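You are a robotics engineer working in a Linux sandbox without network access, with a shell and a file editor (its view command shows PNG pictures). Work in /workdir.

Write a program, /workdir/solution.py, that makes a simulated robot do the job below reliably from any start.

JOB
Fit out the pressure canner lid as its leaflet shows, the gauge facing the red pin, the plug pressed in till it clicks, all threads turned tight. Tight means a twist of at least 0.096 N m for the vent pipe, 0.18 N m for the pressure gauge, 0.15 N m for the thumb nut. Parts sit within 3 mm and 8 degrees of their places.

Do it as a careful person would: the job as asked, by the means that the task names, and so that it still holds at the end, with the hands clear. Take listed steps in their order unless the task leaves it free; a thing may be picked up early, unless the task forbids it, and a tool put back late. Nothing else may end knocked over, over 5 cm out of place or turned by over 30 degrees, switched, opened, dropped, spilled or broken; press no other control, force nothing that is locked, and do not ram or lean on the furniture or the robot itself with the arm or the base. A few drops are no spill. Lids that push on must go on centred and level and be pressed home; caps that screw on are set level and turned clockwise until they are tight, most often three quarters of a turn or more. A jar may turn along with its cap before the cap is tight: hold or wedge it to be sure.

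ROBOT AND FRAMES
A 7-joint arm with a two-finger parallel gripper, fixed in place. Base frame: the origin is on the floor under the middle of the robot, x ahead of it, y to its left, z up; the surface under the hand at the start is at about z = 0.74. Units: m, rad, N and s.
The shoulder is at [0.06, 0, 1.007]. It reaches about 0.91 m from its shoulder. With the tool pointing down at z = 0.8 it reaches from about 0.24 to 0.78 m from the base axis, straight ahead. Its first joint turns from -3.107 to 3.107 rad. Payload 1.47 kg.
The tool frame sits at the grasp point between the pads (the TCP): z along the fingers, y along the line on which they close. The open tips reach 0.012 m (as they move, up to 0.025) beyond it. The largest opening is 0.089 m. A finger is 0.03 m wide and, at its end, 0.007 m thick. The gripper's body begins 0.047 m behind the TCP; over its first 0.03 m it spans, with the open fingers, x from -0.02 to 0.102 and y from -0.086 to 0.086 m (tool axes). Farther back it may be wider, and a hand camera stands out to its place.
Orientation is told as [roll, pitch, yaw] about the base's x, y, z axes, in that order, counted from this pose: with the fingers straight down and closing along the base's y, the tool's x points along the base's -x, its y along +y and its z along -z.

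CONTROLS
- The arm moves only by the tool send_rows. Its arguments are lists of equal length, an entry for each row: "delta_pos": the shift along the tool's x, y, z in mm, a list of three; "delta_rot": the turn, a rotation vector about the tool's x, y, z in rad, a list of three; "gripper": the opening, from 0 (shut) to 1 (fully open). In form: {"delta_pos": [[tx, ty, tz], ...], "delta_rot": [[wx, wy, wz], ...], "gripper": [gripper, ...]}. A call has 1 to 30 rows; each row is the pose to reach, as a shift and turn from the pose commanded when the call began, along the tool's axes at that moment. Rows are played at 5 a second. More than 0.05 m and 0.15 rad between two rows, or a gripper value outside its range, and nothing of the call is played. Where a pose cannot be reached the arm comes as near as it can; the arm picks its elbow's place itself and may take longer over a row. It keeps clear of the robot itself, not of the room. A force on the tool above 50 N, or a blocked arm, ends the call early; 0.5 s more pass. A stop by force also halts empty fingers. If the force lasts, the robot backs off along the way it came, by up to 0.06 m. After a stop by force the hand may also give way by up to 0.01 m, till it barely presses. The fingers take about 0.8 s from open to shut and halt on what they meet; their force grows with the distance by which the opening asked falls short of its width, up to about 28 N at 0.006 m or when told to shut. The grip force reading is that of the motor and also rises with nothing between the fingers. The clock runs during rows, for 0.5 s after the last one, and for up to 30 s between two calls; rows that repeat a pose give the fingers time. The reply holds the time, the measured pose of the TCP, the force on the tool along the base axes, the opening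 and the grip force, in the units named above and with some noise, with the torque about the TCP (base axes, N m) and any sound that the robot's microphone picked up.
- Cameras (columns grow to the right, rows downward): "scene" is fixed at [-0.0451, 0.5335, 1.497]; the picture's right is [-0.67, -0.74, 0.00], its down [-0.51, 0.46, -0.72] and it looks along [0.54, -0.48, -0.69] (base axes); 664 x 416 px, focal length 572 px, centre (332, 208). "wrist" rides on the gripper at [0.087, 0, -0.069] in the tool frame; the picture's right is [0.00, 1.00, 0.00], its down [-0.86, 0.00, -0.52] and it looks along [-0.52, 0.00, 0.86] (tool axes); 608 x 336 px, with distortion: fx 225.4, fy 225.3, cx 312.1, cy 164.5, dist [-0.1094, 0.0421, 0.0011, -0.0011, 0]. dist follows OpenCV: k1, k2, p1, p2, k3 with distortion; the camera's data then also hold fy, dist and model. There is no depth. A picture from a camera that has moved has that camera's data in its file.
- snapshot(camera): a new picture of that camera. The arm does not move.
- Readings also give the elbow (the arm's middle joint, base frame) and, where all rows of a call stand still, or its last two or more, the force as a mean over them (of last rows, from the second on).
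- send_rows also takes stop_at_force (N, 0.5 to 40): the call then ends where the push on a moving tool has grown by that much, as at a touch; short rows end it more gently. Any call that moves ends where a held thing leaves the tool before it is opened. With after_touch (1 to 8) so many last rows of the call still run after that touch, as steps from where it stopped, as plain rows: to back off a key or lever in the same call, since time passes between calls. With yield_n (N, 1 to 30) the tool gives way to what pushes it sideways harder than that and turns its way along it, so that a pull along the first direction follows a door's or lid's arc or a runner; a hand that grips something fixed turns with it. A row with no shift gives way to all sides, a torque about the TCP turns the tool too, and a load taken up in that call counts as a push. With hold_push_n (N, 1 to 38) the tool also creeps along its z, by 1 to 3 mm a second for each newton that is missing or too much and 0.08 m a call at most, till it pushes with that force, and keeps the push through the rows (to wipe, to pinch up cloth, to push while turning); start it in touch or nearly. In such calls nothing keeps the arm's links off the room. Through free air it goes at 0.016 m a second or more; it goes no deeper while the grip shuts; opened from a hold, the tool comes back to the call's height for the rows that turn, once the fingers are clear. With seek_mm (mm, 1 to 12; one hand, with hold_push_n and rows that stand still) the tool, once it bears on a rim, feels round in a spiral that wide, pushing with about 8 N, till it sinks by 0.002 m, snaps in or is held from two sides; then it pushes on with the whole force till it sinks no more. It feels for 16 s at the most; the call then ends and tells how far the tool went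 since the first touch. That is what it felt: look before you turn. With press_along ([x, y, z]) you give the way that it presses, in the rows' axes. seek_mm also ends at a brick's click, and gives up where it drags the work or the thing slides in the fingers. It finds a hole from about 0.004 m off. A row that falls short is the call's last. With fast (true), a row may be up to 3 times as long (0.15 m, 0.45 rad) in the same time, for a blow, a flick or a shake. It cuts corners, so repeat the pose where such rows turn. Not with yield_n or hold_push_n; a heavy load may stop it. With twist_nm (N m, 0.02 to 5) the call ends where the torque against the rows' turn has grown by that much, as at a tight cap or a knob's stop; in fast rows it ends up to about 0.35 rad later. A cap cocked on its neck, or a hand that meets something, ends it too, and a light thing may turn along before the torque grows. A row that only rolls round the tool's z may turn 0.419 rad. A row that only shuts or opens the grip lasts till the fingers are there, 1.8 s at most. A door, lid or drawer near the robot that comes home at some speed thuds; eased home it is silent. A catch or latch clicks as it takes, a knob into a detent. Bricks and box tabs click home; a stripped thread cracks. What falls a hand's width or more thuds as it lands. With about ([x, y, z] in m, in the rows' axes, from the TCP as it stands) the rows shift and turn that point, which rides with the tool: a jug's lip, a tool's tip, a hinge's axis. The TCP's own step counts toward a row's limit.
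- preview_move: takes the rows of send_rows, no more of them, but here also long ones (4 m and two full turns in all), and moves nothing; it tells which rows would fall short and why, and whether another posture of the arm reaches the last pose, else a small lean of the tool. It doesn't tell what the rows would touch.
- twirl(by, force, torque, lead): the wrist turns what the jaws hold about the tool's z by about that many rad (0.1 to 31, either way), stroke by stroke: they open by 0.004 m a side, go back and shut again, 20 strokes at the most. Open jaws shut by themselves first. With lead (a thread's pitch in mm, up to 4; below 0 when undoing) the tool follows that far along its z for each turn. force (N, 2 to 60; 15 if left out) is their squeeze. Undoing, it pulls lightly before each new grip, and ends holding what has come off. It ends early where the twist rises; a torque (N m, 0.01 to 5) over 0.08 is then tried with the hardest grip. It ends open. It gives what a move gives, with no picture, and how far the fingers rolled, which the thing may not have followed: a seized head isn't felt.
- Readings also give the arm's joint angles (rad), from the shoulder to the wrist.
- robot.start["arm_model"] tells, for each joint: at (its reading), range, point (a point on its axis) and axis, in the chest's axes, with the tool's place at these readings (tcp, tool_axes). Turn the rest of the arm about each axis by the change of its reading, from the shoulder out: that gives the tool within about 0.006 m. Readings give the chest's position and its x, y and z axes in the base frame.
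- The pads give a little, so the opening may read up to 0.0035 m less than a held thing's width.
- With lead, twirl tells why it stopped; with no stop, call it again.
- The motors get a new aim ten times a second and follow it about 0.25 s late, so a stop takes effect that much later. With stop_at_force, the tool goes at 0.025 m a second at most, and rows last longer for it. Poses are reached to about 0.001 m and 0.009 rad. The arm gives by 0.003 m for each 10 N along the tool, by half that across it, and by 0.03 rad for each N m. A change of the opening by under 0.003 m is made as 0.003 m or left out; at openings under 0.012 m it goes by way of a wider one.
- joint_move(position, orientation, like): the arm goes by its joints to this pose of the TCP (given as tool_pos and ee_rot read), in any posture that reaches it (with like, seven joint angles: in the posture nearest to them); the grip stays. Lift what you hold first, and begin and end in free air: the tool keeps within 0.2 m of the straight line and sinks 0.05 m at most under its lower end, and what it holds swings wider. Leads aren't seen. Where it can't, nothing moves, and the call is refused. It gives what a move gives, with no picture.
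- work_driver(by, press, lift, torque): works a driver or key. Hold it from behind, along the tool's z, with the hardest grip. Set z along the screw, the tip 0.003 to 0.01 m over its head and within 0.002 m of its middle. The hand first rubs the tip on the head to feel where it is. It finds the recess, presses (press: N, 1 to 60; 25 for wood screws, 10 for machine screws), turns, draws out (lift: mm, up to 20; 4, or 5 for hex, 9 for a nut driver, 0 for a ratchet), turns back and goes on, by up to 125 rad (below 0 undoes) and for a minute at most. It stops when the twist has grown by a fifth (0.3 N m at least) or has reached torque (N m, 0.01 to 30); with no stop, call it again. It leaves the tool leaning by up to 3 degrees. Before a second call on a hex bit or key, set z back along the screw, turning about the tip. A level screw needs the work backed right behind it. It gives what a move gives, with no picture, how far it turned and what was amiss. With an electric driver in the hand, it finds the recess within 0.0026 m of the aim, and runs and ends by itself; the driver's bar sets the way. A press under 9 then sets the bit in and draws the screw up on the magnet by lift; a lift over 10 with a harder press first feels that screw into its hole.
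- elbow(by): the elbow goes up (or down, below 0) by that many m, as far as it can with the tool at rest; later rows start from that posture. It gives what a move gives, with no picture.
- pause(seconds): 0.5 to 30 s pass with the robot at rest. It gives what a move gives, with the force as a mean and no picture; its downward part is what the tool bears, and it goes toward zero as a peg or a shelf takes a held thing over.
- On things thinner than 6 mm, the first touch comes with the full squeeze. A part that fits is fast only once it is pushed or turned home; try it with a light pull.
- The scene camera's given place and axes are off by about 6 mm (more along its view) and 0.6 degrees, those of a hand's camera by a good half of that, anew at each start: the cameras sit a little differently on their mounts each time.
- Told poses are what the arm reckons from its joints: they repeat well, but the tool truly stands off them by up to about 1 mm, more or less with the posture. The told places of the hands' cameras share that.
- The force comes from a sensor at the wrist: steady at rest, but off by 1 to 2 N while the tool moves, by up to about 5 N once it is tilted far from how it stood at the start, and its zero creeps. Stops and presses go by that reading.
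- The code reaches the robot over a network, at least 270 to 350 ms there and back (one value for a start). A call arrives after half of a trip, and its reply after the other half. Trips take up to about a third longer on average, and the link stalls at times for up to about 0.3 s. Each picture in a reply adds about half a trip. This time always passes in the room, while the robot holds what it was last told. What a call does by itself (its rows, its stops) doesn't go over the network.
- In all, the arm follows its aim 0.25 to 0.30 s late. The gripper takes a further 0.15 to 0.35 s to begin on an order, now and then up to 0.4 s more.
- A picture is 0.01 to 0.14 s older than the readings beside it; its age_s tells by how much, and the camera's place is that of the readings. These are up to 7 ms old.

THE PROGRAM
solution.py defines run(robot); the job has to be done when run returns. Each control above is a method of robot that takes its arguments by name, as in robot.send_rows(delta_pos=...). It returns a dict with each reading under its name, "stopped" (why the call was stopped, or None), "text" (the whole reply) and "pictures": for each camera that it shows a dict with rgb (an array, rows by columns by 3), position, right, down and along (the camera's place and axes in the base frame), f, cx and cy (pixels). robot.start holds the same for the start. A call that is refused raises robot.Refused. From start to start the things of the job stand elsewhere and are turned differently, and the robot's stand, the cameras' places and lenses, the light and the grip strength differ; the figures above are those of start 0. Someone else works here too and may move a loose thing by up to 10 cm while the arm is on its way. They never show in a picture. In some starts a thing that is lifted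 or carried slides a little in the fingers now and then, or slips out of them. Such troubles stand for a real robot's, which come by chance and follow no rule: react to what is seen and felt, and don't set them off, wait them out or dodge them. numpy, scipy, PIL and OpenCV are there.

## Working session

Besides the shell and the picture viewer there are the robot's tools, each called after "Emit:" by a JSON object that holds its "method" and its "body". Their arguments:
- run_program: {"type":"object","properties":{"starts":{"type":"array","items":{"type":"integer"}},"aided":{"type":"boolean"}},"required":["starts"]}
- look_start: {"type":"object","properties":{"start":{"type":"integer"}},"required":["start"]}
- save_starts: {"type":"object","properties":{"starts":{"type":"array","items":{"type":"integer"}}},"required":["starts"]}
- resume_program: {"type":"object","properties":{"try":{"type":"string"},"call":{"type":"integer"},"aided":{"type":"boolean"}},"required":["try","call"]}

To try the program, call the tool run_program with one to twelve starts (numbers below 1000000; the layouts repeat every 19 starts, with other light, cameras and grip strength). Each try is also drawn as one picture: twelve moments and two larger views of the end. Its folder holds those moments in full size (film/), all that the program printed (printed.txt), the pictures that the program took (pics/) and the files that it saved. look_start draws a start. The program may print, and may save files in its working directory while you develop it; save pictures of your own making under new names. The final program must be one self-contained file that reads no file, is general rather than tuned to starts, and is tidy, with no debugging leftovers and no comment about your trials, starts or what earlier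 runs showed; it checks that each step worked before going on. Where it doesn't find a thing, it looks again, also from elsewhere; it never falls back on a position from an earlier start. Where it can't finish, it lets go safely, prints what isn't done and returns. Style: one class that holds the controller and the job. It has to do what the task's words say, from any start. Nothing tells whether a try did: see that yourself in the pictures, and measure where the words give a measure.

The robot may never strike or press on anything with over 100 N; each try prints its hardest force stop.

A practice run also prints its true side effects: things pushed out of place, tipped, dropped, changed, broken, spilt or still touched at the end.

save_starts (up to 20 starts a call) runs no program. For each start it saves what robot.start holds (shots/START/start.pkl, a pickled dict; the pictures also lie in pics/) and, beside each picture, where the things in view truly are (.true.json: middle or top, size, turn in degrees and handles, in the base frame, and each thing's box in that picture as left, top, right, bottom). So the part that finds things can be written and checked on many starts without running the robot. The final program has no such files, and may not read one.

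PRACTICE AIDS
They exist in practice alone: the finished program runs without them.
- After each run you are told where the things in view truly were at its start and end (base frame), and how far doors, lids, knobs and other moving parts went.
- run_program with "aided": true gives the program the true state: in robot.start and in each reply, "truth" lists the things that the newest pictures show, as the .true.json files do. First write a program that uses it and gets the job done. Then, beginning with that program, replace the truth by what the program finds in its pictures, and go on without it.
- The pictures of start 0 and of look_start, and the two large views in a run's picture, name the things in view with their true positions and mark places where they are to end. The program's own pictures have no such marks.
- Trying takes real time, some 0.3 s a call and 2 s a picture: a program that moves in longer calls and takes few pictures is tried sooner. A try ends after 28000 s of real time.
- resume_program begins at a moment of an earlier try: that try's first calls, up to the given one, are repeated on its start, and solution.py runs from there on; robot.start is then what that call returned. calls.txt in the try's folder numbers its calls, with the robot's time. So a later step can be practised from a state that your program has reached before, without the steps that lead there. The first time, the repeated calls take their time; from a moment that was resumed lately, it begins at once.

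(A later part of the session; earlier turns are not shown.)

```bash
cd /workdir && cat -n src/e_job.py | sed -n 270,520p
```

```text
   270	                if name != "plug" or self.clicked or self.on_seat(name, self.tool @ self.held.pose).height < seat.home + 4.5 * MM:
   271	                    return True
   272	            if again:
   273	                heights[np.argmin(heights)] = max(heights)
   274	            else:
   275	                heights.append(height)
   276	            self.rise(above[2, 3] - self.tool[2, 3])
   277	        return False
   278	
   279	    def insert(self, name, stance):
   280	        """Lines the held part up with its seat and lowers it in."""
   281	        seat = SEATS[name]
   282	        self.go_above(stance, seat.entry + 0.014 - seat.lowest)
   283	        for _ in range(2):
   284	            view = self.picture()
   285	            self.check_hold(view)
   286	            self.follow_lid([view])
   287	            own_yaw = self.on_seat(name, self.tool @ self.held.pose).yaw
   288	            if self.feel_in(name, min(seat.yaws or [own_yaw], key=lambda yaw: abs(wrap(yaw - own_yaw)))):
   289	                return
   290	            self.rise(0.009)
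   291	        raise Setback(f"the {name} doesn't go into its place")
   292	
   293	    def plan_parking(self, name, limit):
   294	        """The best way to set a part down where and how it is easier to take, if that costs less than the limit.
   295	
   296	        A lying part is laid across the arm's reach, since the hand can lean both ways there.
   297	        """
   298	        kind, spots, best = kind_of(name), self.parking_spots(name, self.poses[name][:3, 3]), None
   299	        for tilt, side, drop in itertools.product(PARKING[kind], (1, -1), (0, 3.5)):
   300	            penalty = PARKING[kind][tilt] + 0.4 * drop
   301	            if penalty >= limit or tilt == 0 and (side < 0 or drop):
   302	                continue
   303	            attitude = turn(y=np.radians(side * tilt))
   304	            yaws = np.radians([90, -90, 70, -70, 110, -110]) if tilt > 50 else YAWS[::2]
   305	            targets = [laid(kind, attitude, spot + drop * MM * UP, bearing(spot) + yaw) for spot in spots for yaw in yaws]
   306	            plan = self.plan(name, self.poses[name], targets)
   307	            if plan and plan.cost + penalty < limit:
   308	                best, limit = plan, plan.cost + penalty
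   309	        return best
   310	
   311	    def bring(self, name):
   312	        """Takes a part to its seat, by way of the table where it has to be taken anew, as a lying gauge always has."""
   313	        seat = SEATS[name]
   314	        for _ in range(6):
   315	            if not self.is_seated(name):
   316	                self.sight(name)
   317	            seats = [self.seat_pose(name, seat.lowest, yaw) for yaw in seat.yaws or YAWS]
   318	            direct = self.plan(name, self.poses[name], seats) if name != "gauge" or self.poses[name][2, 2] > 0.9 else None
   319	            detour = self.plan_parking(name, direct.cost - 4.5 if direct else np.inf)
   320	            if direct and detour:
   321	                onward = self.plan(name, detour.place.tool @ inverse(detour.grasp.tool), seats)
   322	                detour = detour if onward and onward.cost < direct.cost - 1.5 else None
   323	            if not direct and not detour:
   324	                raise Setback(f"there is no way to take the {name}")
   325	            self.pick(name, detour or direct)
   326	            if detour:
   327	                self.set_down(detour.place)
   328	                continue
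   329	            self.insert(name, direct.place)
   330	            place = self.on_seat(name, self.tool @ self.held.pose)
   331	            self.let_go()
   332	            self.poses[name] = self.seat_pose(name, seat.lowest if seat.lead else max(place.height, seat.home), place.yaw)
   333	            return
   334	        raise Setback(f"the {name} doesn't come to lie well")
   335	
   336	    # ------------------------------------------------------------ fastening
   337	
   338	    def inspect(self, name):
   339	        """Looks how high a part stands on its seat; where it isn't seen there, it is taken to have fallen off."""
   340	        kind, seat, views = kind_of(name), SEATS[name], []
   341	        if kind in PROBED:
   342	            return self.probe(name)
   343	        for slant in (0.55, 0.8):
   344	            views += self.look_around(apply(self.poses[name], MIDDLES[kind]), 0.15, 2, name, slant)
   345	            self.follow_lid(views)
   346	            yaw = self.on_seat(name, self.poses[name]).yaw
   347	            fits = [fit(views, kind, self.seat_pose(name, height, yaw), LEVEL, things=self.things(name))
   348	                    for height in np.arange(seat.home, seat.entry + 3 * MM, 5 * MM)]
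   349	            pose, match = max(fits, key=lambda option: option[1])
   350	            if match > 0.16 and self.on_seat(name, pose).off < 2.5 * MM:
   351	                self.poses[name] = pose
   352	                return
   353	        self.lose(name, self.poses[name])
   354	
   355	    def probe(self, name):
   356	        """Feels how high a part stands on its seat; where nothing is felt there, it is taken to have fallen off."""
   357	        seat, opening, yaw = SEATS[name], PROBED[kind_of(name)], self.on_seat(name, self.poses[name]).yaw
   358	        self.poses[name] = self.seat_pose(name, seat.entry, yaw)
   359	        tool = self.take_from_above(name, SKINS[kind_of(name)][:, 2].max(), opening, opening, YAWS)
   360	        height = seat.home - 4 * MM + self.lower(shift(z=seat.home - 4 * MM - seat.entry) @ tool, force=3)
   361	        self.rise(seat.entry - height + 0.015)
   362	        self.poses[name] = self.seat_pose(name, height, yaw)
   363	        if height < seat.home - 1.5 * MM:
   364	            self.lose(name, self.poses[name])
   365	
   366	    def is_home(self, name):
   367	        return self.is_seated(name) and self.on_seat(name, self.poses[name]).height < SEATS[name].home + 2.2 * MM
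   368	
   369	    def take_from_above(self, name, tip_height, width, opening, azimuths):
   370	        """Sets the fingers over a seat with their tips this high on the part, and the wrist free to turn clockwise."""
   371	        axis = self.seat_pose(name, 0)[:3, 3] * [1, 1, 0]
   372	        point = axis + (self.poses[name][2, 3] + tip_height + tip_depth(width)) * UP
   373	        stances = [SimpleNamespace(tool=tool, joints=joints) for tool in (tool_pose(point, azimuth) for azimuth in azimuths)
   374	                   for joints in postures(self.arm, tool)]
   375	        stance = min(stances, key=lambda stance: abs(stance.joints[6] + np.pi / 2))
   376	        self.grip(opening)
   377	        self.go_above(stance, SKINS[kind_of(name)][:, 2].max() - tip_height + 0.015)
   378	        self.follow_lid([self.picture()])
   379	        return shift(*self.seat_pose(name, 0)[:3, 3] * [1, 1, 0] - axis) @ stance.tool
   380	
   381	    def screw_in(self, name):
   382	        """Twirls the nut or the vent pipe until it proves tight twice over; fingers that slip on it ask for less to spare."""
   383	        seat, (width, low, _, _), proofs = SEATS[name], HOLDS[name][0], 0
   384	        tool = self.take_from_above(name, (low + 2.5) * MM, width * MM, (width + 8) * MM, YAWS)
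   385	        lowest = tool[2, 3] - (self.on_seat(name, self.poses[name]).height - seat.home)
   386	        if self.lower(tool) > 2 * MM:
   387	            raise Setback(f"something is in the way of the {name}")
   388	        for spare in [1.6] * 6 + [1.25] * 5:
   389	            self.note(self.robot.twirl(by=8, force=20, torque=spare * seat.tight, lead=seat.lead))
   390	            proofs = proofs + 1 if "rose to the torque" in (self.reading["stopped"] or "") else 0
   391	            if proofs > (1 if self.reading["fingers rolled"] < 1 else 2):
   392	                return self.rise(0.035)
   393	            if "hold nothing" in (self.reading["stopped"] or ""):
   394	                break
   395	            self.glide(tool_pose([*tool[:2, 3], max(self.tool[2, 3], lowest)], bearing(self.tool[:3, 0])), rest=1)
   396	        raise Setback(f"the {name} doesn't get tight")
   397	
   398	    def press_home(self, forces):
   399	        """Presses straight down, harder and harder until there is a click, and eases off again."""
   400	        down, idle = (-self.tool[2, :3]).tolist(), np.array(self.reading["wrist_force"])
   401	        for force in (*forces, 1):
   402	            if not self.clicked or force == 1:
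   403	                relief = GIVE * (self.reading["wrist_force"] - idle) * [1, 1, 0]
   404	                self.glide(shift(*relief) @ self.tool, rest=8, hold_push_n=force, press_along=down)
   405	
   406	    def press_plug(self):
   407	        """Presses the plug home with the shut fingertips."""
   408	        tool = self.take_from_above("plug", 0.021, 0, 0, YAWS)
   409	        self.lower(shift(z=-0.004) @ tool)
   410	        self.press_home(PUSHES)
   411	        self.rise(0.03)
   412	        if not self.clicked:
   413	            raise Setback("the plug hasn't clicked")
   414	
   415	    def wind_gauge(self, angle, twist):
   416	        """Turns the gauge clockwise by the angle, half a turn at a time, unless the twist stops it; tells whether it did stop."""
   417	        seat, yaw, way = SEATS["gauge"], bearing(self.poses["gauge"][:3, 0]), np.sign(angle)
   418	        tool = self.take_from_above("gauge", 0.038, 0.02, 0.074, [yaw + np.pi / 2, yaw - np.pi / 2])
   419	        if self.lower(tool) > 2 * MM:
   420	            raise Setback("something is in the way of the gauge")
   421	        hold = inverse(tool) @ self.poses["gauge"]
   422	        while True:
   423	            if self.grip(0) < 0.016:
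   424	                self.lose("gauge", self.poses["gauge"])
   425	                raise Setback("the fingers missed the gauge")
   426	            stroke, azimuth = way * min(2.8 - way * self.joints[6], np.pi, abs(angle)), bearing(self.tool[:3, 0])
   427	            goals = [tool_pose(tool[:3, 3] - part / (2 * np.pi) * seat.lead * MM * UP, azimuth - part) for part in np.linspace(0, stroke, 4)[1:]]
   428	            stopped = not all(self.glide(goal, turn_step=0.04, twist_nm=twist) for goal in goals)
   429	            self.poses["gauge"], angle, tool = self.tool @ hold, angle - stroke, goals[-1]
   430	            if stopped or abs(angle) < 0.01:
   431	                self.grip(0.034)
   432	                self.rise(0.045)
   433	                return stopped
   434	            self.grip(0.074)
   435	            for back in (np.pi / 2, np.pi):
   436	                self.glide(tool @ turn(z=-way * back), turn_step=0.3, rest=1)
   437	            hold = turn(z=np.pi) @ hold
   438	
   439	    def screw_on_gauge(self):
   440	        """Screws the gauge on. It gets tight after whole turns, so one that twice proves to face wrongly is started anew."""
   441	        seat = SEATS["gauge"]
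   442	        turns = round((seat.lowest - seat.home) / (seat.lead * MM))
   443	        for attempt in range(5):
   444	            if not self.wind_gauge(2 * np.pi * (turns + 1), 1.5 * seat.tight):
   445	                raise Setback("the gauge doesn't get tight")
   446	            yaw = bearing(self.poses["gauge"][:3, 0])
   447	            self.follow_lid(self.look_around(apply(self.poses["lid"], [0, 0, 0.04]), 0.22))
   448	            self.poses["gauge"] = self.seat_pose("gauge", seat.home, yaw - bearing(self.poses["lid"][:3, 0]))
   449	            self.read_dial()
   450	            if abs(wrap(self.on_seat("gauge", self.poses["gauge"]).yaw - np.pi)) < 0.1:
   451	                return self.probe("gauge")
   452	            if attempt % 2:
   453	                self.wind_gauge(-2 * np.pi * turns - 0.2, 0.6)
   454	                self.bring("gauge")
   455	        raise Setback("the gauge doesn't come to face the pin")
   456	
   457	    # ------------------------------------------------------------ the job
   458	
   459	    def put_away(self):
   460	        """Sets the held part down as it lay before: at a clear place, or else right below the hand."""
   461	        name, grasp, origin = self.held.name, self.held.grasp, self.held.origin.tool
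   462	        stances, part = self.stance_finder(name), origin @ inverse(grasp.tool)
   463	        options = [stance for number, (spot, yaw) in enumerate(itertools.product(self.parking_spots(name, origin[:3, 3]), YAWS[::2]))
   464	                   for stance in stances(grasp, laid(kind_of(name), part, spot, yaw), number)]
   465	        for stance in sorted(options, key=lambda stance: stance.cost + 0.1 * np.abs(stance.joints - self.joints).max())[:4]:
   466	            with contextlib.suppress(Setback):
   467	                self.set_down(stance)
   468	            if not self.held:
   469	                return
   470	        self.lower(shift(z=TABLE_TOP - self.tool[2, 3]) @ self.tool)
   471	        self.let_go()
   472	
   473	    def recover(self):
   474	        """Gets the hand empty and into free air."""
   475	        with contextlib.suppress(Setback):
   476	            if self.held:
   477	                self.rise(0.03)
   478	                return self.put_away()
   479	        self.grip(max(self.reading["grip_width"] + 7 * MM, self.opening, 14 * MM))
   480	        self.rise(0.03)
   481	
   482	    def install(self, name):
   483	        """Brings a part, fastens it, and makes sure that it sits where it should."""
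   484	        fasten = {"nut": lambda: self.screw_in(name), "vent pipe": lambda: self.screw_in(name),
   485	                  "plug": self.press_plug, "gauge": self.screw_on_gauge}.get(name)
   486	        fastenings = 0
   487	        for attempt in range(10):
   488	            try:
   489	                if attempt and self.is_seated(name):
   490	                    self.inspect(name)
   491	                if not self.is_home(name) and (not self.is_seated(name) or not fasten or fastenings > 1):
   492	                    fastenings = 0
   493	                    self.bring(name)
   494	                if fasten and not (name == "plug" and self.clicked):
   495	                    fastenings += 1
   496	                    fasten()
   497	                if name in self.poses and not (kind_of(name) in PROBED and self.is_home(name)):
   498	                    self.inspect(name)
   499	                if self.is_home(name):
   500	                    return
   501	            except Setback as setback:
   502	                print(f"Trying again: {setback}.")
   503	                self.recover()
   504	        raise Setback(f"the {name} couldn't be fitted")
   505	
   506	    def run(self):
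   507	        try:
   508	            self.survey()
   509	            for name in SEATS:
   510	                self.install(name)
   511	                self.done.append(name)
   512	        except Setback as setback:
   513	            print(f"Stopped, as {setback}. Not done: {', '.join(name for name in SEATS if name not in self.done)}.")
   514	        self.rise(0.05)
   515	
   516	
   517	def run(robot):
   518	    CannerFitter(robot).run()
```

```bash
cd /workdir && cat build.sh ed.py ph.py sm.py lg.sh mkres.py; cat tmp/p5.py; ls; ls runs | tail -30
```

```text
#!/bin/bash
cd /workdir
SRC="src/a_geometry.py src/b_arm.py src/c_vision.py src/c2_finding.py src/c3_grasps.py src/d_motion.py src/e_job.py"
if [ "$1" = final ]; then cat $SRC > solution.py; else cat $SRC truthpose.py devlog.py "$@" > solution.py; fi
python3 -c "import ast;ast.parse(open('solution.py').read())" && wc solution.py
def sub(p,pairs):
    s=open(p).read()
    for a,b in pairs:
        assert a in s,(p,a)
        s=s.replace(a,b)
    open(p,'w').write(s)
def block(p,a,b,new):
    s=open(p).read(); i=s.index(a); j=s.index(b,i) if b else len(s); open(p,'w').write(s[:i]+new+s[j:])
from tools import *
import time,sys,os
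exec(''.join(open(f'src/{f}.py').read() for f in ('a_geometry','b_arm','c_vision','c2_finding','c3_grasps','d_motion','e_job')))
exec(open('truthpose.py').read())
np.set_printoptions(suppress=True,linewidth=200,precision=3)
def vfile(run,n): return glob.glob(f'runs/{run}/v_{n:03d}_*.pkl')[0]
def state(run,n,start=None):
    v=pk(vfile(run,n)); s=int(run.split('start')[1]) if start is None else start
    st=[d for d in glob.glob('shots/*') if int(d.split('/')[1])%19==s%19][0]
    F=CannerFitter(SimpleNamespace(start=pk(st+'/start.pkl')))
    F.poses=v['poses']; F.clutter=v['clutter']; F.table=v['table']; F.mount=v['mount']; F.tint=v['tint']; F.v=v
    return F
def view_of(run,n):
    v=pk(vfile(run,n)); w=read_view(v['pic'],v['tint'],v['mount'],finger_solids(v['tool'],v['width'])); w.raw=v; return w
def tl(T): return np.degrees(np.arctan2(T[2,0],-T[2,2]))
def say(p): return p and f'cost {p.cost:.2f} way {p.grasp.way} at {np.round(apply(inverse(p.grasp.tool),p.grasp.centre)/MM-[0,0,tip_depth(p.grasp.width)/MM],1)} pick {tl(p.pick.tool):.0f} c{p.pick.cost:.2f} place {tl(p.place.tool):.0f} c{p.place.cost:.2f} q {np.round(p.place.joints,1)}'
def show(view,items,c,half=0.03,n=330,gain=1.2,creases=False):
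    c=np.array(c,float); eye=view.camera[:3,3]; a=unit(c-eye); r=unit(np.cross(a,UP)); d=np.cross(a,r); D=np.linalg.norm(c-eye)
    g=(np.arange(n)-(n-1)/2)/n*2*half
    im=cv2.remap(np.ascontiguousarray(view.raw['pic']['rgb'][...,::-1]),project(view,c+g[None,:,None]*r+g[:,None,None]*d)[0],None,cv2.INTER_CUBIC)
    im=(255*(im/255.)**(1/gain)).astype(np.uint8)
    for kind,pose in items:
        P,A,b,h=outline(SHAPES[kind],pose,eye,half/14); Q=P[(b!=h)|creases]-eye; Q=Q*D/(Q@a)[:,None]
        for x,y in zip(Q@r/2/half*n+(n-1)/2,Q@d/2/half*n+(n-1)/2): cv2.circle(im,(int(x*16),int(y*16)),14,(255,0,255),-1,cv2.LINE_AA,4)
    return im
import sys,glob,re
for d in sorted(sum([glob.glob(f'runs/{a}*') for a in sys.argv[1:]],[])):
    L=open(d+'/log.txt').read().split('\n'); print('==',d[5:],L[-2][:110] if L[-2].startswith('Stopped') else 'END '+L[-2][:22])
    last=None; n=0
    for i,l in enumerate(L):
        if ('Trying' in l or '*****' in l and l[0]=='[' or 'thud' in l or 'crack' in l or 'NOT FOUND' in l) and n<9:
            l=l.replace('deg','').replace('Trying again:','TRY')[:120]
            if l!=last: print('  ',i+1,l); n+=1
            last=l
    taps={}
    for l in L:
        m=re.search(r'picked ([a-z ]+) width',l)
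        if m: cur=m.group(1)[:7]; taps.setdefault(cur,[]).append(0)
        if 'lowered: part' in l: taps[cur][-1]+=1
    print('   taps',' '.join(f'{k}{v}'.replace(' ','') for k,v in taps.items() if v!=[1]))
#!/bin/bash
# lg.sh RUN FROM_PATTERN N
awk -v p="$2" '$0~p{f=1} f' runs/$1/log.txt | grep -v 'None$' | grep -v 'twirl.*| *|' | head -${3:-40} | sed 's/ q .*//; s/deg//' | cut -c1-150
"""mkres.py RUN N exp.py : solution.py = dev build + state of picture N + exp.py (defines go(F)); resume at the call printed."""
import sys,base64,pickle,glob,subprocess,numpy as np
run,n,exp=sys.argv[1],int(sys.argv[2]),sys.argv[3]
v=pickle.load(open(glob.glob(f'runs/{run}/v_{n:03d}_*.pkl')[0],'rb'))
st=pickle.load(open('shots/0/start.pkl','rb'))
L=lambda a:np.asarray(a).tolist()
S=dict(poses={k:L(p) for k,p in v['poses'].items()},mount=L(v['mount']),tint=L(v['tint']),table=L(v['table']),clutter=L(np.round(v['clutter'],4)),held=v['held'] and (v['held'][0],L(v['held'][1])),done=v['done'],start={k:st[k] for k in('arm_model','chest position','chest axes')})
open('tmp/res.py','w').write(f'S={S!r}\n'+'''
def run(robot):
    spy=Spy(robot); spy.start={**S['start'],**robot.start}; F=Dev(spy)
    F.poses={k:np.array(p) for k,p in S['poses'].items()}; F.mount=np.array(S['mount']); F.tint=np.array(S['tint'],np.float32); F.table=np.array(S['table'],np.float32); F.clutter=np.array(S['clutter']).reshape(-1,3); F.done=S['done']
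    w=F.reading['grip_width']; F.opening=w
    if S['held']:
        name,pose=S['held'][0],np.array(S['held'][1]); F.opening=0
        g=min(grasps_of(kind_of(name)),key=lambda g:np.abs(inverse(g.tool)-pose)[:3].dot([1,1,1,100]).sum()+100*abs(g.width-w))
        F.held=SimpleNamespace(name=name,pose=pose,width=w,grasp=g,origin=SimpleNamespace(tool=F.tool,joints=F.joints))
    try: go(F)
    except (SystemError,Setback) as e: print('Stopped',e)
'''+open(exp).read())
subprocess.run(['./build.sh','tmp/res.py']); print('resume at call',v['call']-1)
from ph import *
def why(F,start,end,points,margin):
    width=F.reading['grip_width']; bodies=[('hand',np.eye(4),hand_boxes(width,width))]
    if F.held:
        load=SKINS[kind_of(F.held.name)]; bodies.append(('load',F.held.pose,np.array([[load.min(0),load.max(0)]])))
    js=np.linspace(start,end,int(np.abs(end-start).max()/0.05)+3)[1:]
    for i,j in enumerate(js):
        tool=chain(F.arm,j)[0]
        for n,p,b in bodies:
            c=clearance(tool@p,b,points)
            if c<margin: return f'{n} {c*1000:.1f} at {i}/{len(js)} tcp {np.round(apply(inverse(F.poses["lid"]),tool[:3,3])*1000)}'
        if not F.arm_is_clear(j,points): return f'arm at {i}/{len(js)}'
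    return 'ok'
def dbg(F,goal,joints):
    points,here=F.obstacles(),F.tool; print('from',np.round(F.joints,2),'to',np.round(joints,2))
    for rise in (0,0.02,0.04,0.06,0.09,0.14,0.2,0.28):
        height=min(here[2,3],goal[2,3])+rise
        (up,first),(over,last)=aloft(F.arm,here,F.joints,height),aloft(F.arm,goal,joints,height)
        print(rise,why(F,first,last,points,0.01),'|',np.allclose(up[:2],here[:2]) or why(F,F.joints,first,points,1e-4),'|',over is goal or why(F,last,joints,points,1e-4))
def setpose(F,tool,joints,w):
    F.reading=dict(F.reading,tool_pos=tool[:3,3],ee_rot=Rotation.from_matrix(tool[:3,:3]*[-1,1,-1]).as_euler('xyz'),grip_width=w); F.reading['joint angles']=joints
if __name__=='__main__':
    run='030_start122'; F=state(run,48); name='vent pipe'
    v=pk(vfile(run,47)); setpose(F,v['tool'],v['joints'],v['width'])
    p=F.plan_parking(name,np.inf); print(say(p)); setpose(F,v['tool'],v['joints'],p.grasp.opening)
    goal=shift(z=0.035)@p.pick.tool; j=solve(F.arm,goal,p.pick.joints); print(j,p.pick.joints,solve(F.arm,shift(z=0.05)@p.pick.tool,p.pick.joints))
    if j is not None: dbg(F,goal,j)
    run='030_start121'; F=state(run,73); name='washer'; seat=SEATS[name]
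    p=F.plan(name,F.poses[name],[F.seat_pose(name,seat.lowest,y) for y in YAWS]); print(say(p))
    F.held=SimpleNamespace(name=name,pose=inverse(p.grasp.tool)); del F.poses[name]
    t=shift(z=0.03)@p.pick.tool; setpose(F,t,solve(F.arm,t,p.pick.joints),0.024)
    goal=shift(z=seat.entry+0.014-seat.lowest)@p.place.tool; j=solve(F.arm,goal,p.place.joints); print(j)
    if j is not None: dbg(F,goal,j)
ba.py
body.py
build.sh
collect.py
devlog.py
dv.py
ed.py
lg.sh
lib0.py
mkres.py
moved.py
ov.py
ph.py
pics
runs
shots
sm.py
solution.py
src
start0
t1.py
t10.py
t11.py
t12.py
t13.py
t14.py
t15.py
t2.py
t3.py
t4.py
t5.py
t6.py
t7.py
t8.py
t9.py
t9b.py
tmp
tools.py
truthpose.py
016_start117
016_start118
017_start110
018_start102
018_start110
019_start100
019_start102
019_start105
020_start100
020_start102
020_start104
021_start100
021_start104
021_start108
022_start108
023_start108
024_start108
025_start108
026_start108
027_start100
027_start102
027_start104
028_start100
029_start102
030_start119
030_start120
030_start121
030_start122
030_start123
030_start124
```

```bash
cd /workdir && cat devlog.py; cat truthpose.py | head -60
```

```text
import pickle, time, builtins
_LOG=open('log.txt','a')
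def print(*a):
    builtins.print(*a,file=_LOG,flush=True)
    if str(a[0]).startswith('Stopped'): builtins.print(*a)
def _fmt(a): return ' '.join('%.1f'%x for x in np.ravel(a))
class Spy:
    def __init__(s,r): s.r=r; s.start=r.start; s.Refused=r.Refused; s.calls=0; s.last=None
    def __getattr__(s,k):
        f=getattr(s.r,k)
        def g(**kw):
            s.calls+=1
            try: x=f(**kw)
            except s.Refused as e: print(f'   [{s.calls}] REFUSED',k,str(e)[:150]); raise
            s.last=x
            if x.get('stopped') and 'stop_at_force' not in kw or x.get('heard') or k=='twirl' or 'hold_push_n' in kw:
                print(f'   [{s.calls}] t={x["time"]:.0f}',k,'z %.1f'%(x['tool_pos'][2]*1000-740),'w %.1f'%(x['grip_width']*1000),'F',_fmt(x['wrist_force']),'M',x['moment'],'|',(x.get('stopped') or '')[:60],'|',x.get('heard') or '',x.get('fingers rolled') or '')
            return x
        return g
class Dev(CannerFitter):
    n=0; tag=''; T={}; bias=np.zeros(3)
    def log(s,*a): print(f'[{s.robot.calls} t={s.reading["time"]:.0f} p{s.n}]',*a)
    def picture(s):
        if s.n>260 or s.tag.startswith('sight') and getattr(s,'lost',0)>4: raise SystemError('too many pictures')
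        v=super().picture(); r=s.robot.last; s.T={}
        for t in r.get('truth',[]):
            if t['name'] in NAMES: s.T.setdefault(NAMES[t['name']],[]).append(true_pose(t))
        pickle.dump(dict(pic=dict(r['pictures']['wrist']),truth=r.get('truth',[]),tool=s.tool,width=s.reading['grip_width'],joints=s.joints,poses=dict(s.poses),mount=s.mount,tint=s.tint,table=s.table,held=s.held and (s.held.name,s.held.pose),call=s.robot.calls,done=list(s.done),clutter=s.clutter),open(f'v_{s.n:03d}_{s.tag}.pkl','wb')); s.n+=1
        s.known=getattr(s,'known',{}); s.known.update(s.T)
        return v
    def err(s,name,pose=None,T=None):
        k=kind_of(name); pose=s.poses.get(name) if pose is None else pose; T=T or s.T
        if pose is None: return 'UNKNOWN'
        q=inverse(s.poses['lid'])@pose; out='at '+_fmt(apply(q,MIDDLES[k])/MM)+' tilt %.0f'%np.degrees(np.arccos(np.clip(pose[2,2],-1,1)))
        if k not in T: return out
        r=min(T[k],key=lambda r:np.linalg.norm(r[:3,3]-pose[:3,3])); e=(apply(pose,MIDDLES[k])-apply(r,MIDDLES[k]))/MM; a=abs(np.degrees(np.arccos(np.clip(pose[2,2],-1,1))-np.arccos(np.clip(r[2,2],-1,1))))
        return out+f' err {_fmt(e)} {a:.0f}deg'+(' ******' if np.linalg.norm(e)>3.5 or a>10 and k not in('ring','washer') else '')
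    def survey(s):
        s.tag='survey'; t0=time.time(); super().survey()
        s.log('survey %.0fs'%(time.time()-t0),'mount',_fmt(s.mount[:3,3]/MM),'clutter',len(s.clutter))
        for n in ['lid','leaflet']+FINDING_ORDER:
            e=s.err(n,T=s.known)
            if '**' in e or 'UNK' in e: print('    ',n,e)
    def search(s,name,views,middle,radius):
        r=super().search(name,views,middle,radius); s.lost=0 if r else getattr(s,'lost',0)+1; s.log('search',name,radius,len(views),'match %.2f'%LAST['locate'],s.err(name) if r else 'NOT FOUND'); return r
    def plan(s,name,pose,targets):
        t0=time.time(); p=super().plan(name,pose,targets)
        if not p: return p
        tl=lambda T:np.degrees(np.arctan2(T[2,0],-T[2,2]))
        s.log('plan',name,'%.0f>%.0f'%tuple(np.degrees(np.arccos(np.clip([pose[2,2],targets[0][2,2]],-1,1)))),'%.1fs'%(time.time()-t0),p and f'cost {p.cost:.2f} way {p.grasp.way} at {_fmt(apply(inverse(p.grasp.tool),p.grasp.centre)/MM-[0,0,tip_depth(p.grasp.width)/MM])} pick {tl(p.pick.tool):.0f} c{p.pick.cost:.2f} place {tl(p.place.tool):.0f} c{p.place.cost:.2f} q {_fmt(p.place.joints)}'); return p
    def pick(s,name,plan,*a):
        s.tag='pick_'+name.replace(' ','_'); super().pick(name,plan,*a); s.log('picked',name,'width %.1f'%(s.held.width/MM),'match %.2f'%LAST['fit'])
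    def check_hold(s,view):
        b=s.held.pose; super().check_hold(view); k=kind_of(s.held.name)
        s.log('hold',s.held.name,'shift',_fmt((apply(s.held.pose,MIDDLES[k])-apply(b,MIDDLES[k]))/MM),s.err(s.held.name,s.tool@s.held.pose))
    def aim(s,part):
        c=s.robot.calls; super().aim(part); s.aimed='aim %d: %.2f'%(s.robot.calls-c-1,np.linalg.norm((s.tool@s.held.pose-part)[:2,3])/MM)
    def engages(s):
        c=s.robot.calls; r=super().engages(); s.log('   engages',r,s.robot.calls-c-1,'F',_fmt(s.reading['wrist_force'])); return r
    def probe(s,name):
        s.tag='probe'; super().probe(name); s.log('probe',name,'%.1f'%((s.on_seat(name,s.poses[name]).height-SEATS[name].home)/MM) if name in s.poses else 'ABSENT')
    def wind_gauge(s,*a):
        s.tag='wind_gauge'; r=super().wind_gauge(*a); s.log('wound',a,r,'yaw %.1f'%np.degrees(s.on_seat('gauge',s.poses['gauge']).yaw)); return r
    def install(s,name):
        super().install(name); s.log('DONE',name,s.err(name) if kind_of(name) not in ('ring','washer') else '','yaw %.1f'%np.degrees(s.on_seat(name,s.poses[name]).yaw),name=='gauge' and 'true yaw %.0f'%np.degrees(bearing((inverse(s.known['lid'][0])@s.known['gauge'][0])[:3,0])) or '' if s.T else '')
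    def follow_lid(s,views):
        b=s.poses['lid']; super().follow_lid(views); m=LAST['fit']; d=inverse(b)@s.poses['lid']
        if np.linalg.norm(d[:3,3])>0.7*MM or m<0.3 or abs(bearing(d[:3,0]))>0.01: s.log('   lid',len(views),'match %.2f'%m,_fmt(d[:3,3]/MM),'%.2f'%np.degrees(bearing(d[:3,0])))
        return m
    def lower(s,goal,**kw):
        r=super().lower(goal,**kw)
        if s.held: s.log('   lowered: part at',_fmt((inverse(s.poses['lid'])@s.tool@s.held.pose)[:3,3]/MM),'F',_fmt(s.reading['wrist_force']),s.__dict__.pop('aimed',''))
        elif r>0.7*MM: s.log('   lowered short by %.1f'%(r/MM))
        return r
    def insert(s,name,*a): s.tag='hover_'+name.replace(' ','_'); return super().insert(name,*a)
    def sight(s,name): s.tag='sight_'+name.replace(' ','_'); return super().sight(name)
    def inspect(s,name):
        s.tag='inspect_'+name.replace(' ','_'); n=s.n; super().inspect(name)
        if name not in s.poses: return s.log('inspect',name,'ABSENT')
        if kind_of(name) not in PROBED: s.log('inspect',name,s.n-n,'%.1f'%((s.on_seat(name,s.poses[name]).height-SEATS[name].home)/MM),'best %.2f'%max(LAST['fits'][-int((SEATS[name].entry+3*MM-SEATS[name].home)/0.005+1):]),s.err(name))
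_print_on=print_on
def print_on(*a):
    r=_print_on(*a); print('   print %.4f'%r); return r
LAST={'fits':[]}
_locate,_fit=locate,fit
def locate(*a,**k):
    r=_locate(*a,**k); LAST['locate']=r[1]; return r
def fit(*a,**k):
    r=_fit(*a,**k); LAST['fit']=r[1]
    if a[1]!='lid': LAST['fits']=LAST['fits'][-30:]+[r[1]]
    return r
def run(robot):
    try: Dev(Spy(robot)).run()
    except SystemError as e: print('Stopped',e)
NAMES={'lid handle':'handle','lock pin':'pin','regulator weight':'regulator','weight ring':'ring','gauge washer':'washer','thumb nut':'nut','safety plug':'plug','vent pipe':'vent pipe','pressure gauge':'gauge','fittings board':'board','pressure canner lid':'lid','washer rest':'rest','canner lid leaflet':'leaflet'}
def true_pose(t):
    k=NAMES[t['name']]; c=t['centre']; yaw=np.radians(t['yaw']); tilt=np.radians(t['tilt'])
    if k=='leaflet': return shift(c[0],c[1],0.74)@turn(z=yaw+np.pi/2)@shift(x=-0.072)
    h={'handle':32,'pin':22,'regulator':40,'ring':9,'washer':3,'nut':13,'plug':19,'vent pipe':42,'gauge':69,'board':27,'lid':72,'rest':15}[k]*MM
    P=shift(*c)@turn(z=yaw)@turn(x=tilt)@turn(z={'vent pipe':np.pi/6,'handle':np.pi/2,'lid':np.pi/2,'board':np.pi/2,'gauge':-np.pi/2,'rest':np.pi/2}.get(k,0))@shift(z=-h/2)
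    if t['tilt'] in (0,180) and abs(t['foot_top_z'][0]-0.74)<1e-4: P[2,3]=0.74+(h if t['tilt'] else 0)
    return P
def true_poses(truth,P):
    for t in truth:
        if t['name'] not in NAMES: continue
        k=NAMES[t['name']]; p=true_pose(t)
        if k=='ring':
            near=[n for n in ('first ring','second ring') if n in P and np.linalg.norm(P[n][:3,3]-p[:3,3])<0.005]
            free=[n for n in ('first ring','second ring') if n not in P]
            if not near+free: continue
            k=(near+free)[0]
        P[k]=p
    return P
```

```bash
cd /workdir && python3 sm.py 030; ./lg.sh 030_start121 "install washer" 90
```

```text
== 030_start119 END [583 t=1489 p89] DONE 
   taps nut[2] plug[1,1] ventpi[2] regulat[5] washer[5] gauge[2]
== 030_start120 Stopped, as the vent pipe couldn't be fitted. Not done: vent pipe, regulator, first ring, second ring, washer,
   51 TRY the fingers missed the vent pipe.
   53 TRY there is no way to take the vent pipe.
   taps nut[2]
== 030_start121 Stopped, as the washer couldn't be fitted. Not done: washer, gauge.
   11 [79 t=145 p22] search nut 0.06 3 match 0.37 at 39.1 284.9 3.9 tilt 180 err 0.3 -0.2 -2.7 180 ******
   92 TRY the way is blocked.
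   96 TRY the fingers missed the washer.
   105 TRY there is no way to take the washer.
   111 TRY the washer slipped out of the fingers.
   115 [521 t=1300 p98] search washer 0.16 3 match 0.17 NOT FOUND
   116 [551 t=1340 p108] search washer 0.42 10 match 0.19 NOT FOUND
   117 [581 t=1384 p118] search washer 0.42 10 match 0.24 at 178.9 -198.3 5.8 tilt 0 err 251.1 -49.8 -30.8 0 ******
   118 [592 t=1408 p121] search washer 0.06 3 match 0.15 NOT FOUND
   taps nut[1,2] ventpi[2] washer[1,0]
== 030_start122 Stopped, as the vent pipe couldn't be fitted. Not done: vent pipe, regulator, first ring, second ring, washer,
   10 [83 t=156 p22] search nut 0.06 3 match 0.53 at 3.2 201.1 3.9 tilt 180 err 0.7 -0.1 -2.3 180 ******
   57 TRY the way is blocked.
   taps nut[1,2]
== 030_start123 END [571 t=1534 p92] DONE 
   12 [92 t=182 p22] search nut 0.06 3 match 0.54 at -23.5 286.9 3.8 tilt 180 err 1.4 -0.5 -2.5 180 ******
   taps handle[3] nut[1,2] plug[2] ventpi[4] gauge[1,2]
== 030_start124 END [730 t=1928 p123] DONE
   61 TRY the vent pipe slipped out of the fingers.
   104    [469] t=1288 send_rows z 198.0 w 30.0 F -0.9 -1.6 -0.6 M [0.24, -0.14, 0.03] |  | thud 
   105 TRY the first ring slipped out of the fingers.
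   taps nut[2] ventpi[1,4,1,1,2] firstr[0,1] gauge[1,1,2]
```

```bash
cd /workdir && sed -n 84,125p runs/030_start121/log.txt | cut -c1-190; echo; sed -n 40,56p runs/030_start120/log.txt | cut -c1-190; echo; grep -h -A6 "search washer" runs/030_start1{19,23,24}/log.txt | cut -c1-170
```

```text
[362 t=993 p68] plan second ring 0>0 1.4s cost 2.50 way (0, 0) at 0.0 -0.0 -2.0 pick 0 c0.00 place 0 c0.94 q 0.9 0.3 -0.0 2.1 0.0 0.8 -0.2
[370 t=1012 p69] picked second ring width 37.5 match 0.60
[374 t=1016 p70] hold second ring shift -0.0 0.0 -0.0 at -36.7 -65.1 118.7 tilt 0 err 0.6 -0.5 -0.3 0deg
[381 t=1034 p70]    lowered: part at -37.6 -65.6 74.9 F -0.9 -0.4 0.7 aim 4: 0.20
[383 t=1038 p70] DONE second ring  yaw 15.2 
[394 t=1058 p73] search washer 0.06 3 match 0.44 at -78.0 185.2 17.8 tilt 0 err 0.6 0.1 1.1 0deg
[394 t=1058 p73] plan washer 0>0 0.9s cost 2.40 way (0, 0) at 0.0 -0.0 -3.0 pick 0 c0.27 place 0 c1.87 q 1.0 0.7 -0.0 1.6 0.0 0.9 0.2
[402 t=1075 p74] picked washer width 23.9 match 0.70
Trying again: the way is blocked.
[409 t=1090 p74]    lowered: part at -149.7 240.3 2.6 F -0.6 0.1 0.7 
[421 t=1112 p77] search washer 0.06 3 match 0.47 at -150.2 240.7 2.7 tilt 0 err 0.4 0.3 0.5 0deg
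[421 t=1112 p77] plan washer 0>0 1.0s cost 3.14 way (0, 0) at 0.0 -0.0 -1.0 pick 0 c0.00 place 0 c1.08 q 1.0 0.7 -0.0 1.6 0.0 0.9 -1.1
Trying again: the fingers missed the washer.
[440 t=1149 p81] search washer 0.06 3 match 0.47 at -151.0 240.8 2.7 tilt 0 err -0.3 -0.2 0.5 0deg
[440 t=1149 p81] plan washer 0>0 1.0s cost 3.16 way (0, 0) at 0.0 -0.0 -1.0 pick 0 c0.00 place 0 c1.10 q 1.0 0.7 -0.0 1.6 0.0 0.9 0.2
   [447] t=1165 send_rows z 27.4 w 0.0 F -0.3 0.1 0.4 M [-0.01, -0.05, 0.02] | stopped in row 1: the force on the tool passed its limit at  |  
Trying again: the fingers missed the washer.
[459 t=1187 p85] search washer 0.06 3 match 0.44 at -151.7 243.4 2.9 tilt 0 err 0.4 0.1 0.7 0deg
[459 t=1187 p85] plan washer 0>0 1.3s cost 3.11 way (0, 0) at 0.0 -0.0 -1.0 pick 0 c0.00 place 0 c1.08 q 1.0 0.7 -0.0 1.6 0.0 0.9 -1.1
Trying again: the fingers missed the washer.
[478 t=1226 p89] search washer 0.06 3 match 0.44 at -148.4 244.1 2.5 tilt 0 err 0.2 -0.0 0.3 0deg
Trying again: there is no way to take the washer.
[489 t=1243 p92] search washer 0.06 3 match 0.47 at -148.4 243.8 2.8 tilt 0 err 0.5 -0.2 0.6 0deg
[489 t=1243 p92] plan washer 0>0 1.1s cost 3.15 way (0, 0) at 0.0 -0.0 -1.0 pick 0 c0.00 place 0 c1.08 q 1.0 0.7 -0.0 1.6 0.0 0.9 -1.1
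[497 t=1261 p93] picked washer width 23.6 match 0.62
[501 t=1266 p94] hold washer shift -0.0 0.0 -0.0 at 65.7 1.4 71.1 tilt 0 err 1.2 0.5 1.4 0deg
   [503] t=1270 send_rows z 84.8 w 0.0 F -0.1 -0.4 0.1 M [0.05, -0.01, 0.01] | stopped in row 8: the held thing left the tool; the commande |  
Trying again: the washer slipped out of the fingers.
[510 t=1282 p95]    lowered short by 1.4
[511 t=1284 p95] probe washer ABSENT
[511 t=1284 p95] inspect washer ABSENT
[521 t=1300 p98] search washer 0.16 3 match 0.17 NOT FOUND
[551 t=1340 p108] search washer 0.42 10 match 0.19 NOT FOUND
[581 t=1384 p118] search washer 0.42 10 match 0.24 at 178.9 -198.3 5.8 tilt 0 err 251.1 -49.8 -30.8 0deg ******
[592 t=1408 p121] search washer 0.06 3 match 0.15 NOT FOUND
[601 t=1420 p124] search washer 0.16 3 match 0.27 at 177.5 11.8 2.0 tilt 0 err 102.6 98.9 -34.7 0deg ******
[612 t=1442 p127] search washer 0.06 3 match 0.13 NOT FOUND
[621 t=1455 p130] search washer 0.16 3 match 0.04 NOT FOUND
[651 t=1499 p140] search washer 0.42 10 match 0.17 NOT FOUND
[681 t=1545 p150] search washer 0.42 10 match 0.12 NOT FOUND
[711 t=1590 p160] search washer 0.42 10 match 0.35 at 182.2 16.9 1.6 tilt 0 err 102.5 105.8 -35.0 0deg ******
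Trying again: the washer isn't to be found.

[187 t=527 p38] picked pin width 14.8 match 0.67
[190 t=530 p39] hold pin shift -0.0 0.0 -0.0 at -70.6 -2.1 70.1 tilt 0 err -0.2 -0.3 -1.8 0deg
[197 t=546 p39]    lowered: part at -69.8 0.2 43.1 F -1.0 0.2 0.7 aim 5: 0.15
[206 t=561 p41] inspect pin 2 -0.0 best 0.62 at -69.9 -0.1 46.0 tilt 0 err 0.6 -0.5 -0.3 0deg
[206 t=561 p41] DONE pin at -69.9 -0.1 46.0 tilt 0 err 0.6 -0.5 -0.3 0deg yaw 74.6 
[215 t=579 p44] search vent pipe 0.06 3 match 0.33 at 1.9 -139.7 10.2 tilt 90 err 0.8 -0.3 -0.1 0deg
[215 t=579 p44] plan vent pipe 90>90 0.5s cost 4.35 way (1, 90) at -8.0 -0.0 -1.0 pick 0 c1.89 place 0 c0.00 q 0.5 0.7 0.0 1.6 -0.0 0.8 1.9
[215 t=579 p44] plan vent pipe 90>90 0.5s cost 4.35 way (1, 90) at -8.0 -0.0 -1.0 pick 0 c1.89 place 0 c0.00 q 0.5 0.7 0.0 1.6 -0.0 0.8 1.9
[215 t=579 p44] plan vent pipe 90>90 1.0s cost 4.29 way (1, -90) at 8.0 -0.0 -1.0 pick -0 c1.89 place 0 c0.00 q 0.5 0.7 0.0 1.6 -0.0 0.8 -1.2
[215 t=579 p44] plan vent pipe 90>90 1.0s cost 4.29 way (1, -90) at 8.0 -0.0 -1.0 pick -0 c1.89 place 0 c0.00 q 0.5 0.7 0.0 1.6 -0.0 0.8 -1.2
   [222] t=600 send_rows z 33.8 w 0.0 F -0.3 0.6 3.5 M [-0.17, -0.14, -0.03] | stopped in row 3: the held thing left the tool; the commande |  
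Trying again: the fingers missed the vent pipe.
[234 t=622 p48] search vent pipe 0.06 3 match 0.28 at 5.4 -138.7 8.9 tilt 107 err 1.3 -0.3 0.6 3deg
Trying again: there is no way to take the vent pipe.
[245 t=643 p51] search vent pipe 0.06 3 match 0.30 at 5.3 -138.7 8.5 tilt 107 err 1.3 -0.3 0.2 3deg
Trying again: there is no way to take the vent pipe.
[256 t=665 p54] search vent pipe 0.06 3 match 0.28 at 5.2 -138.7 8.5 tilt 103 err 1.1 -0.3 0.2 1deg

[440 t=1132 p74] search washer 0.06 3 match 0.68 at -126.7 177.2 16.8 tilt 0 err -1.0 0.7 0.2 0deg
[440 t=1132 p74] plan washer 0>0 0.9s cost 2.42 way (0, 0) at 0.0 -0.0 -3.0 pick 0 c0.29 place 0 c1.85 q 0.9 0.5 0.0 1.8 0.0 0.8 1.2
[448 t=1150 p75] picked washer width 23.5 match 0.76
[452 t=1154 p76] hold washer shift -0.0 -0.0 -0.0 at 65.5 2.3 70.6 tilt 0 err -1.2 0.5 -1.0 0deg
[456 t=1163 p76]    lowered: part at 66.1 -0.4 53.6 F 0.3 -1.2 0.2 aim 2: 0.06
[461 t=1172 p76]    lowered: part at 66.9 -0.8 53.9 F 0.0 -1.2 0.0 aim 2: 0.08
[468 t=1186 p76]    lowered: part at 65.5 -0.1 53.4 F 0.2 -1.1 -0.3 aim 4: 0.30
--
[421 t=1145 p73] search washer 0.06 3 match 0.56 at -162.7 197.5 16.9 tilt 0 err 1.5 -0.5 0.7 0deg
[421 t=1145 p73] plan washer 0>0 0.9s cost 2.41 way (0, 0) at 0.0 -0.0 -3.0 pick 0 c0.29 place 0 c1.85 q 1.0 0.5 0.0 1.8 -0.0 0.8 1.2
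[429 t=1162 p74] picked washer width 23.7 match 0.70
[433 t=1167 p75] hold washer shift 0.0 -0.0 0.0 at 65.2 2.0 70.7 tilt 1 err 1.0 -0.6 -0.5 0deg
[440 t=1183 p75]    lowered: part at 66.3 -0.3 47.0 F -0.6 0.4 0.7 aim 4: 0.17
[442 t=1186 p75] DONE washer  yaw -59.3 
[452 t=1202 p78] search gauge 0.06 3 match 0.50 at -60.0 -207.0 27.6 tilt 90 err 1.2 -1.1 0.0 0deg
--
[552 t=1460 p100] search washer 0.06 3 match 0.62 at -138.3 200.9 17.7 tilt 0 err 1.2 0.2 0.8 0deg
[552 t=1460 p100] plan washer 0>0 1.0s cost 2.41 way (0, 0) at 0.0 -0.0 -3.0 pick 0 c0.26 place 0 c1.87 q 0.7 0.5 -0.0 1.8 -0.0 0.8 -0.1
[560 t=1477 p101] picked washer width 24.0 match 0.73
[563 t=1482 p102] hold washer shift 0.0 -0.0 0.0 at 66.4 -1.2 70.6 tilt 1 err 0.9 0.8 -0.2 0deg
[571 t=1501 p102]    lowered: part at 66.3 0.1 47.0 F -0.3 -2.3 0.2 aim 5: 0.32
[573 t=1504 p102] DONE washer  yaw -1.1 
[583 t=1522 p105] search gauge 0.06 3 match 0.48 at -154.6 -222.1 10.0 tilt 90 err 0.8 -0.2 -0.1 0deg
```

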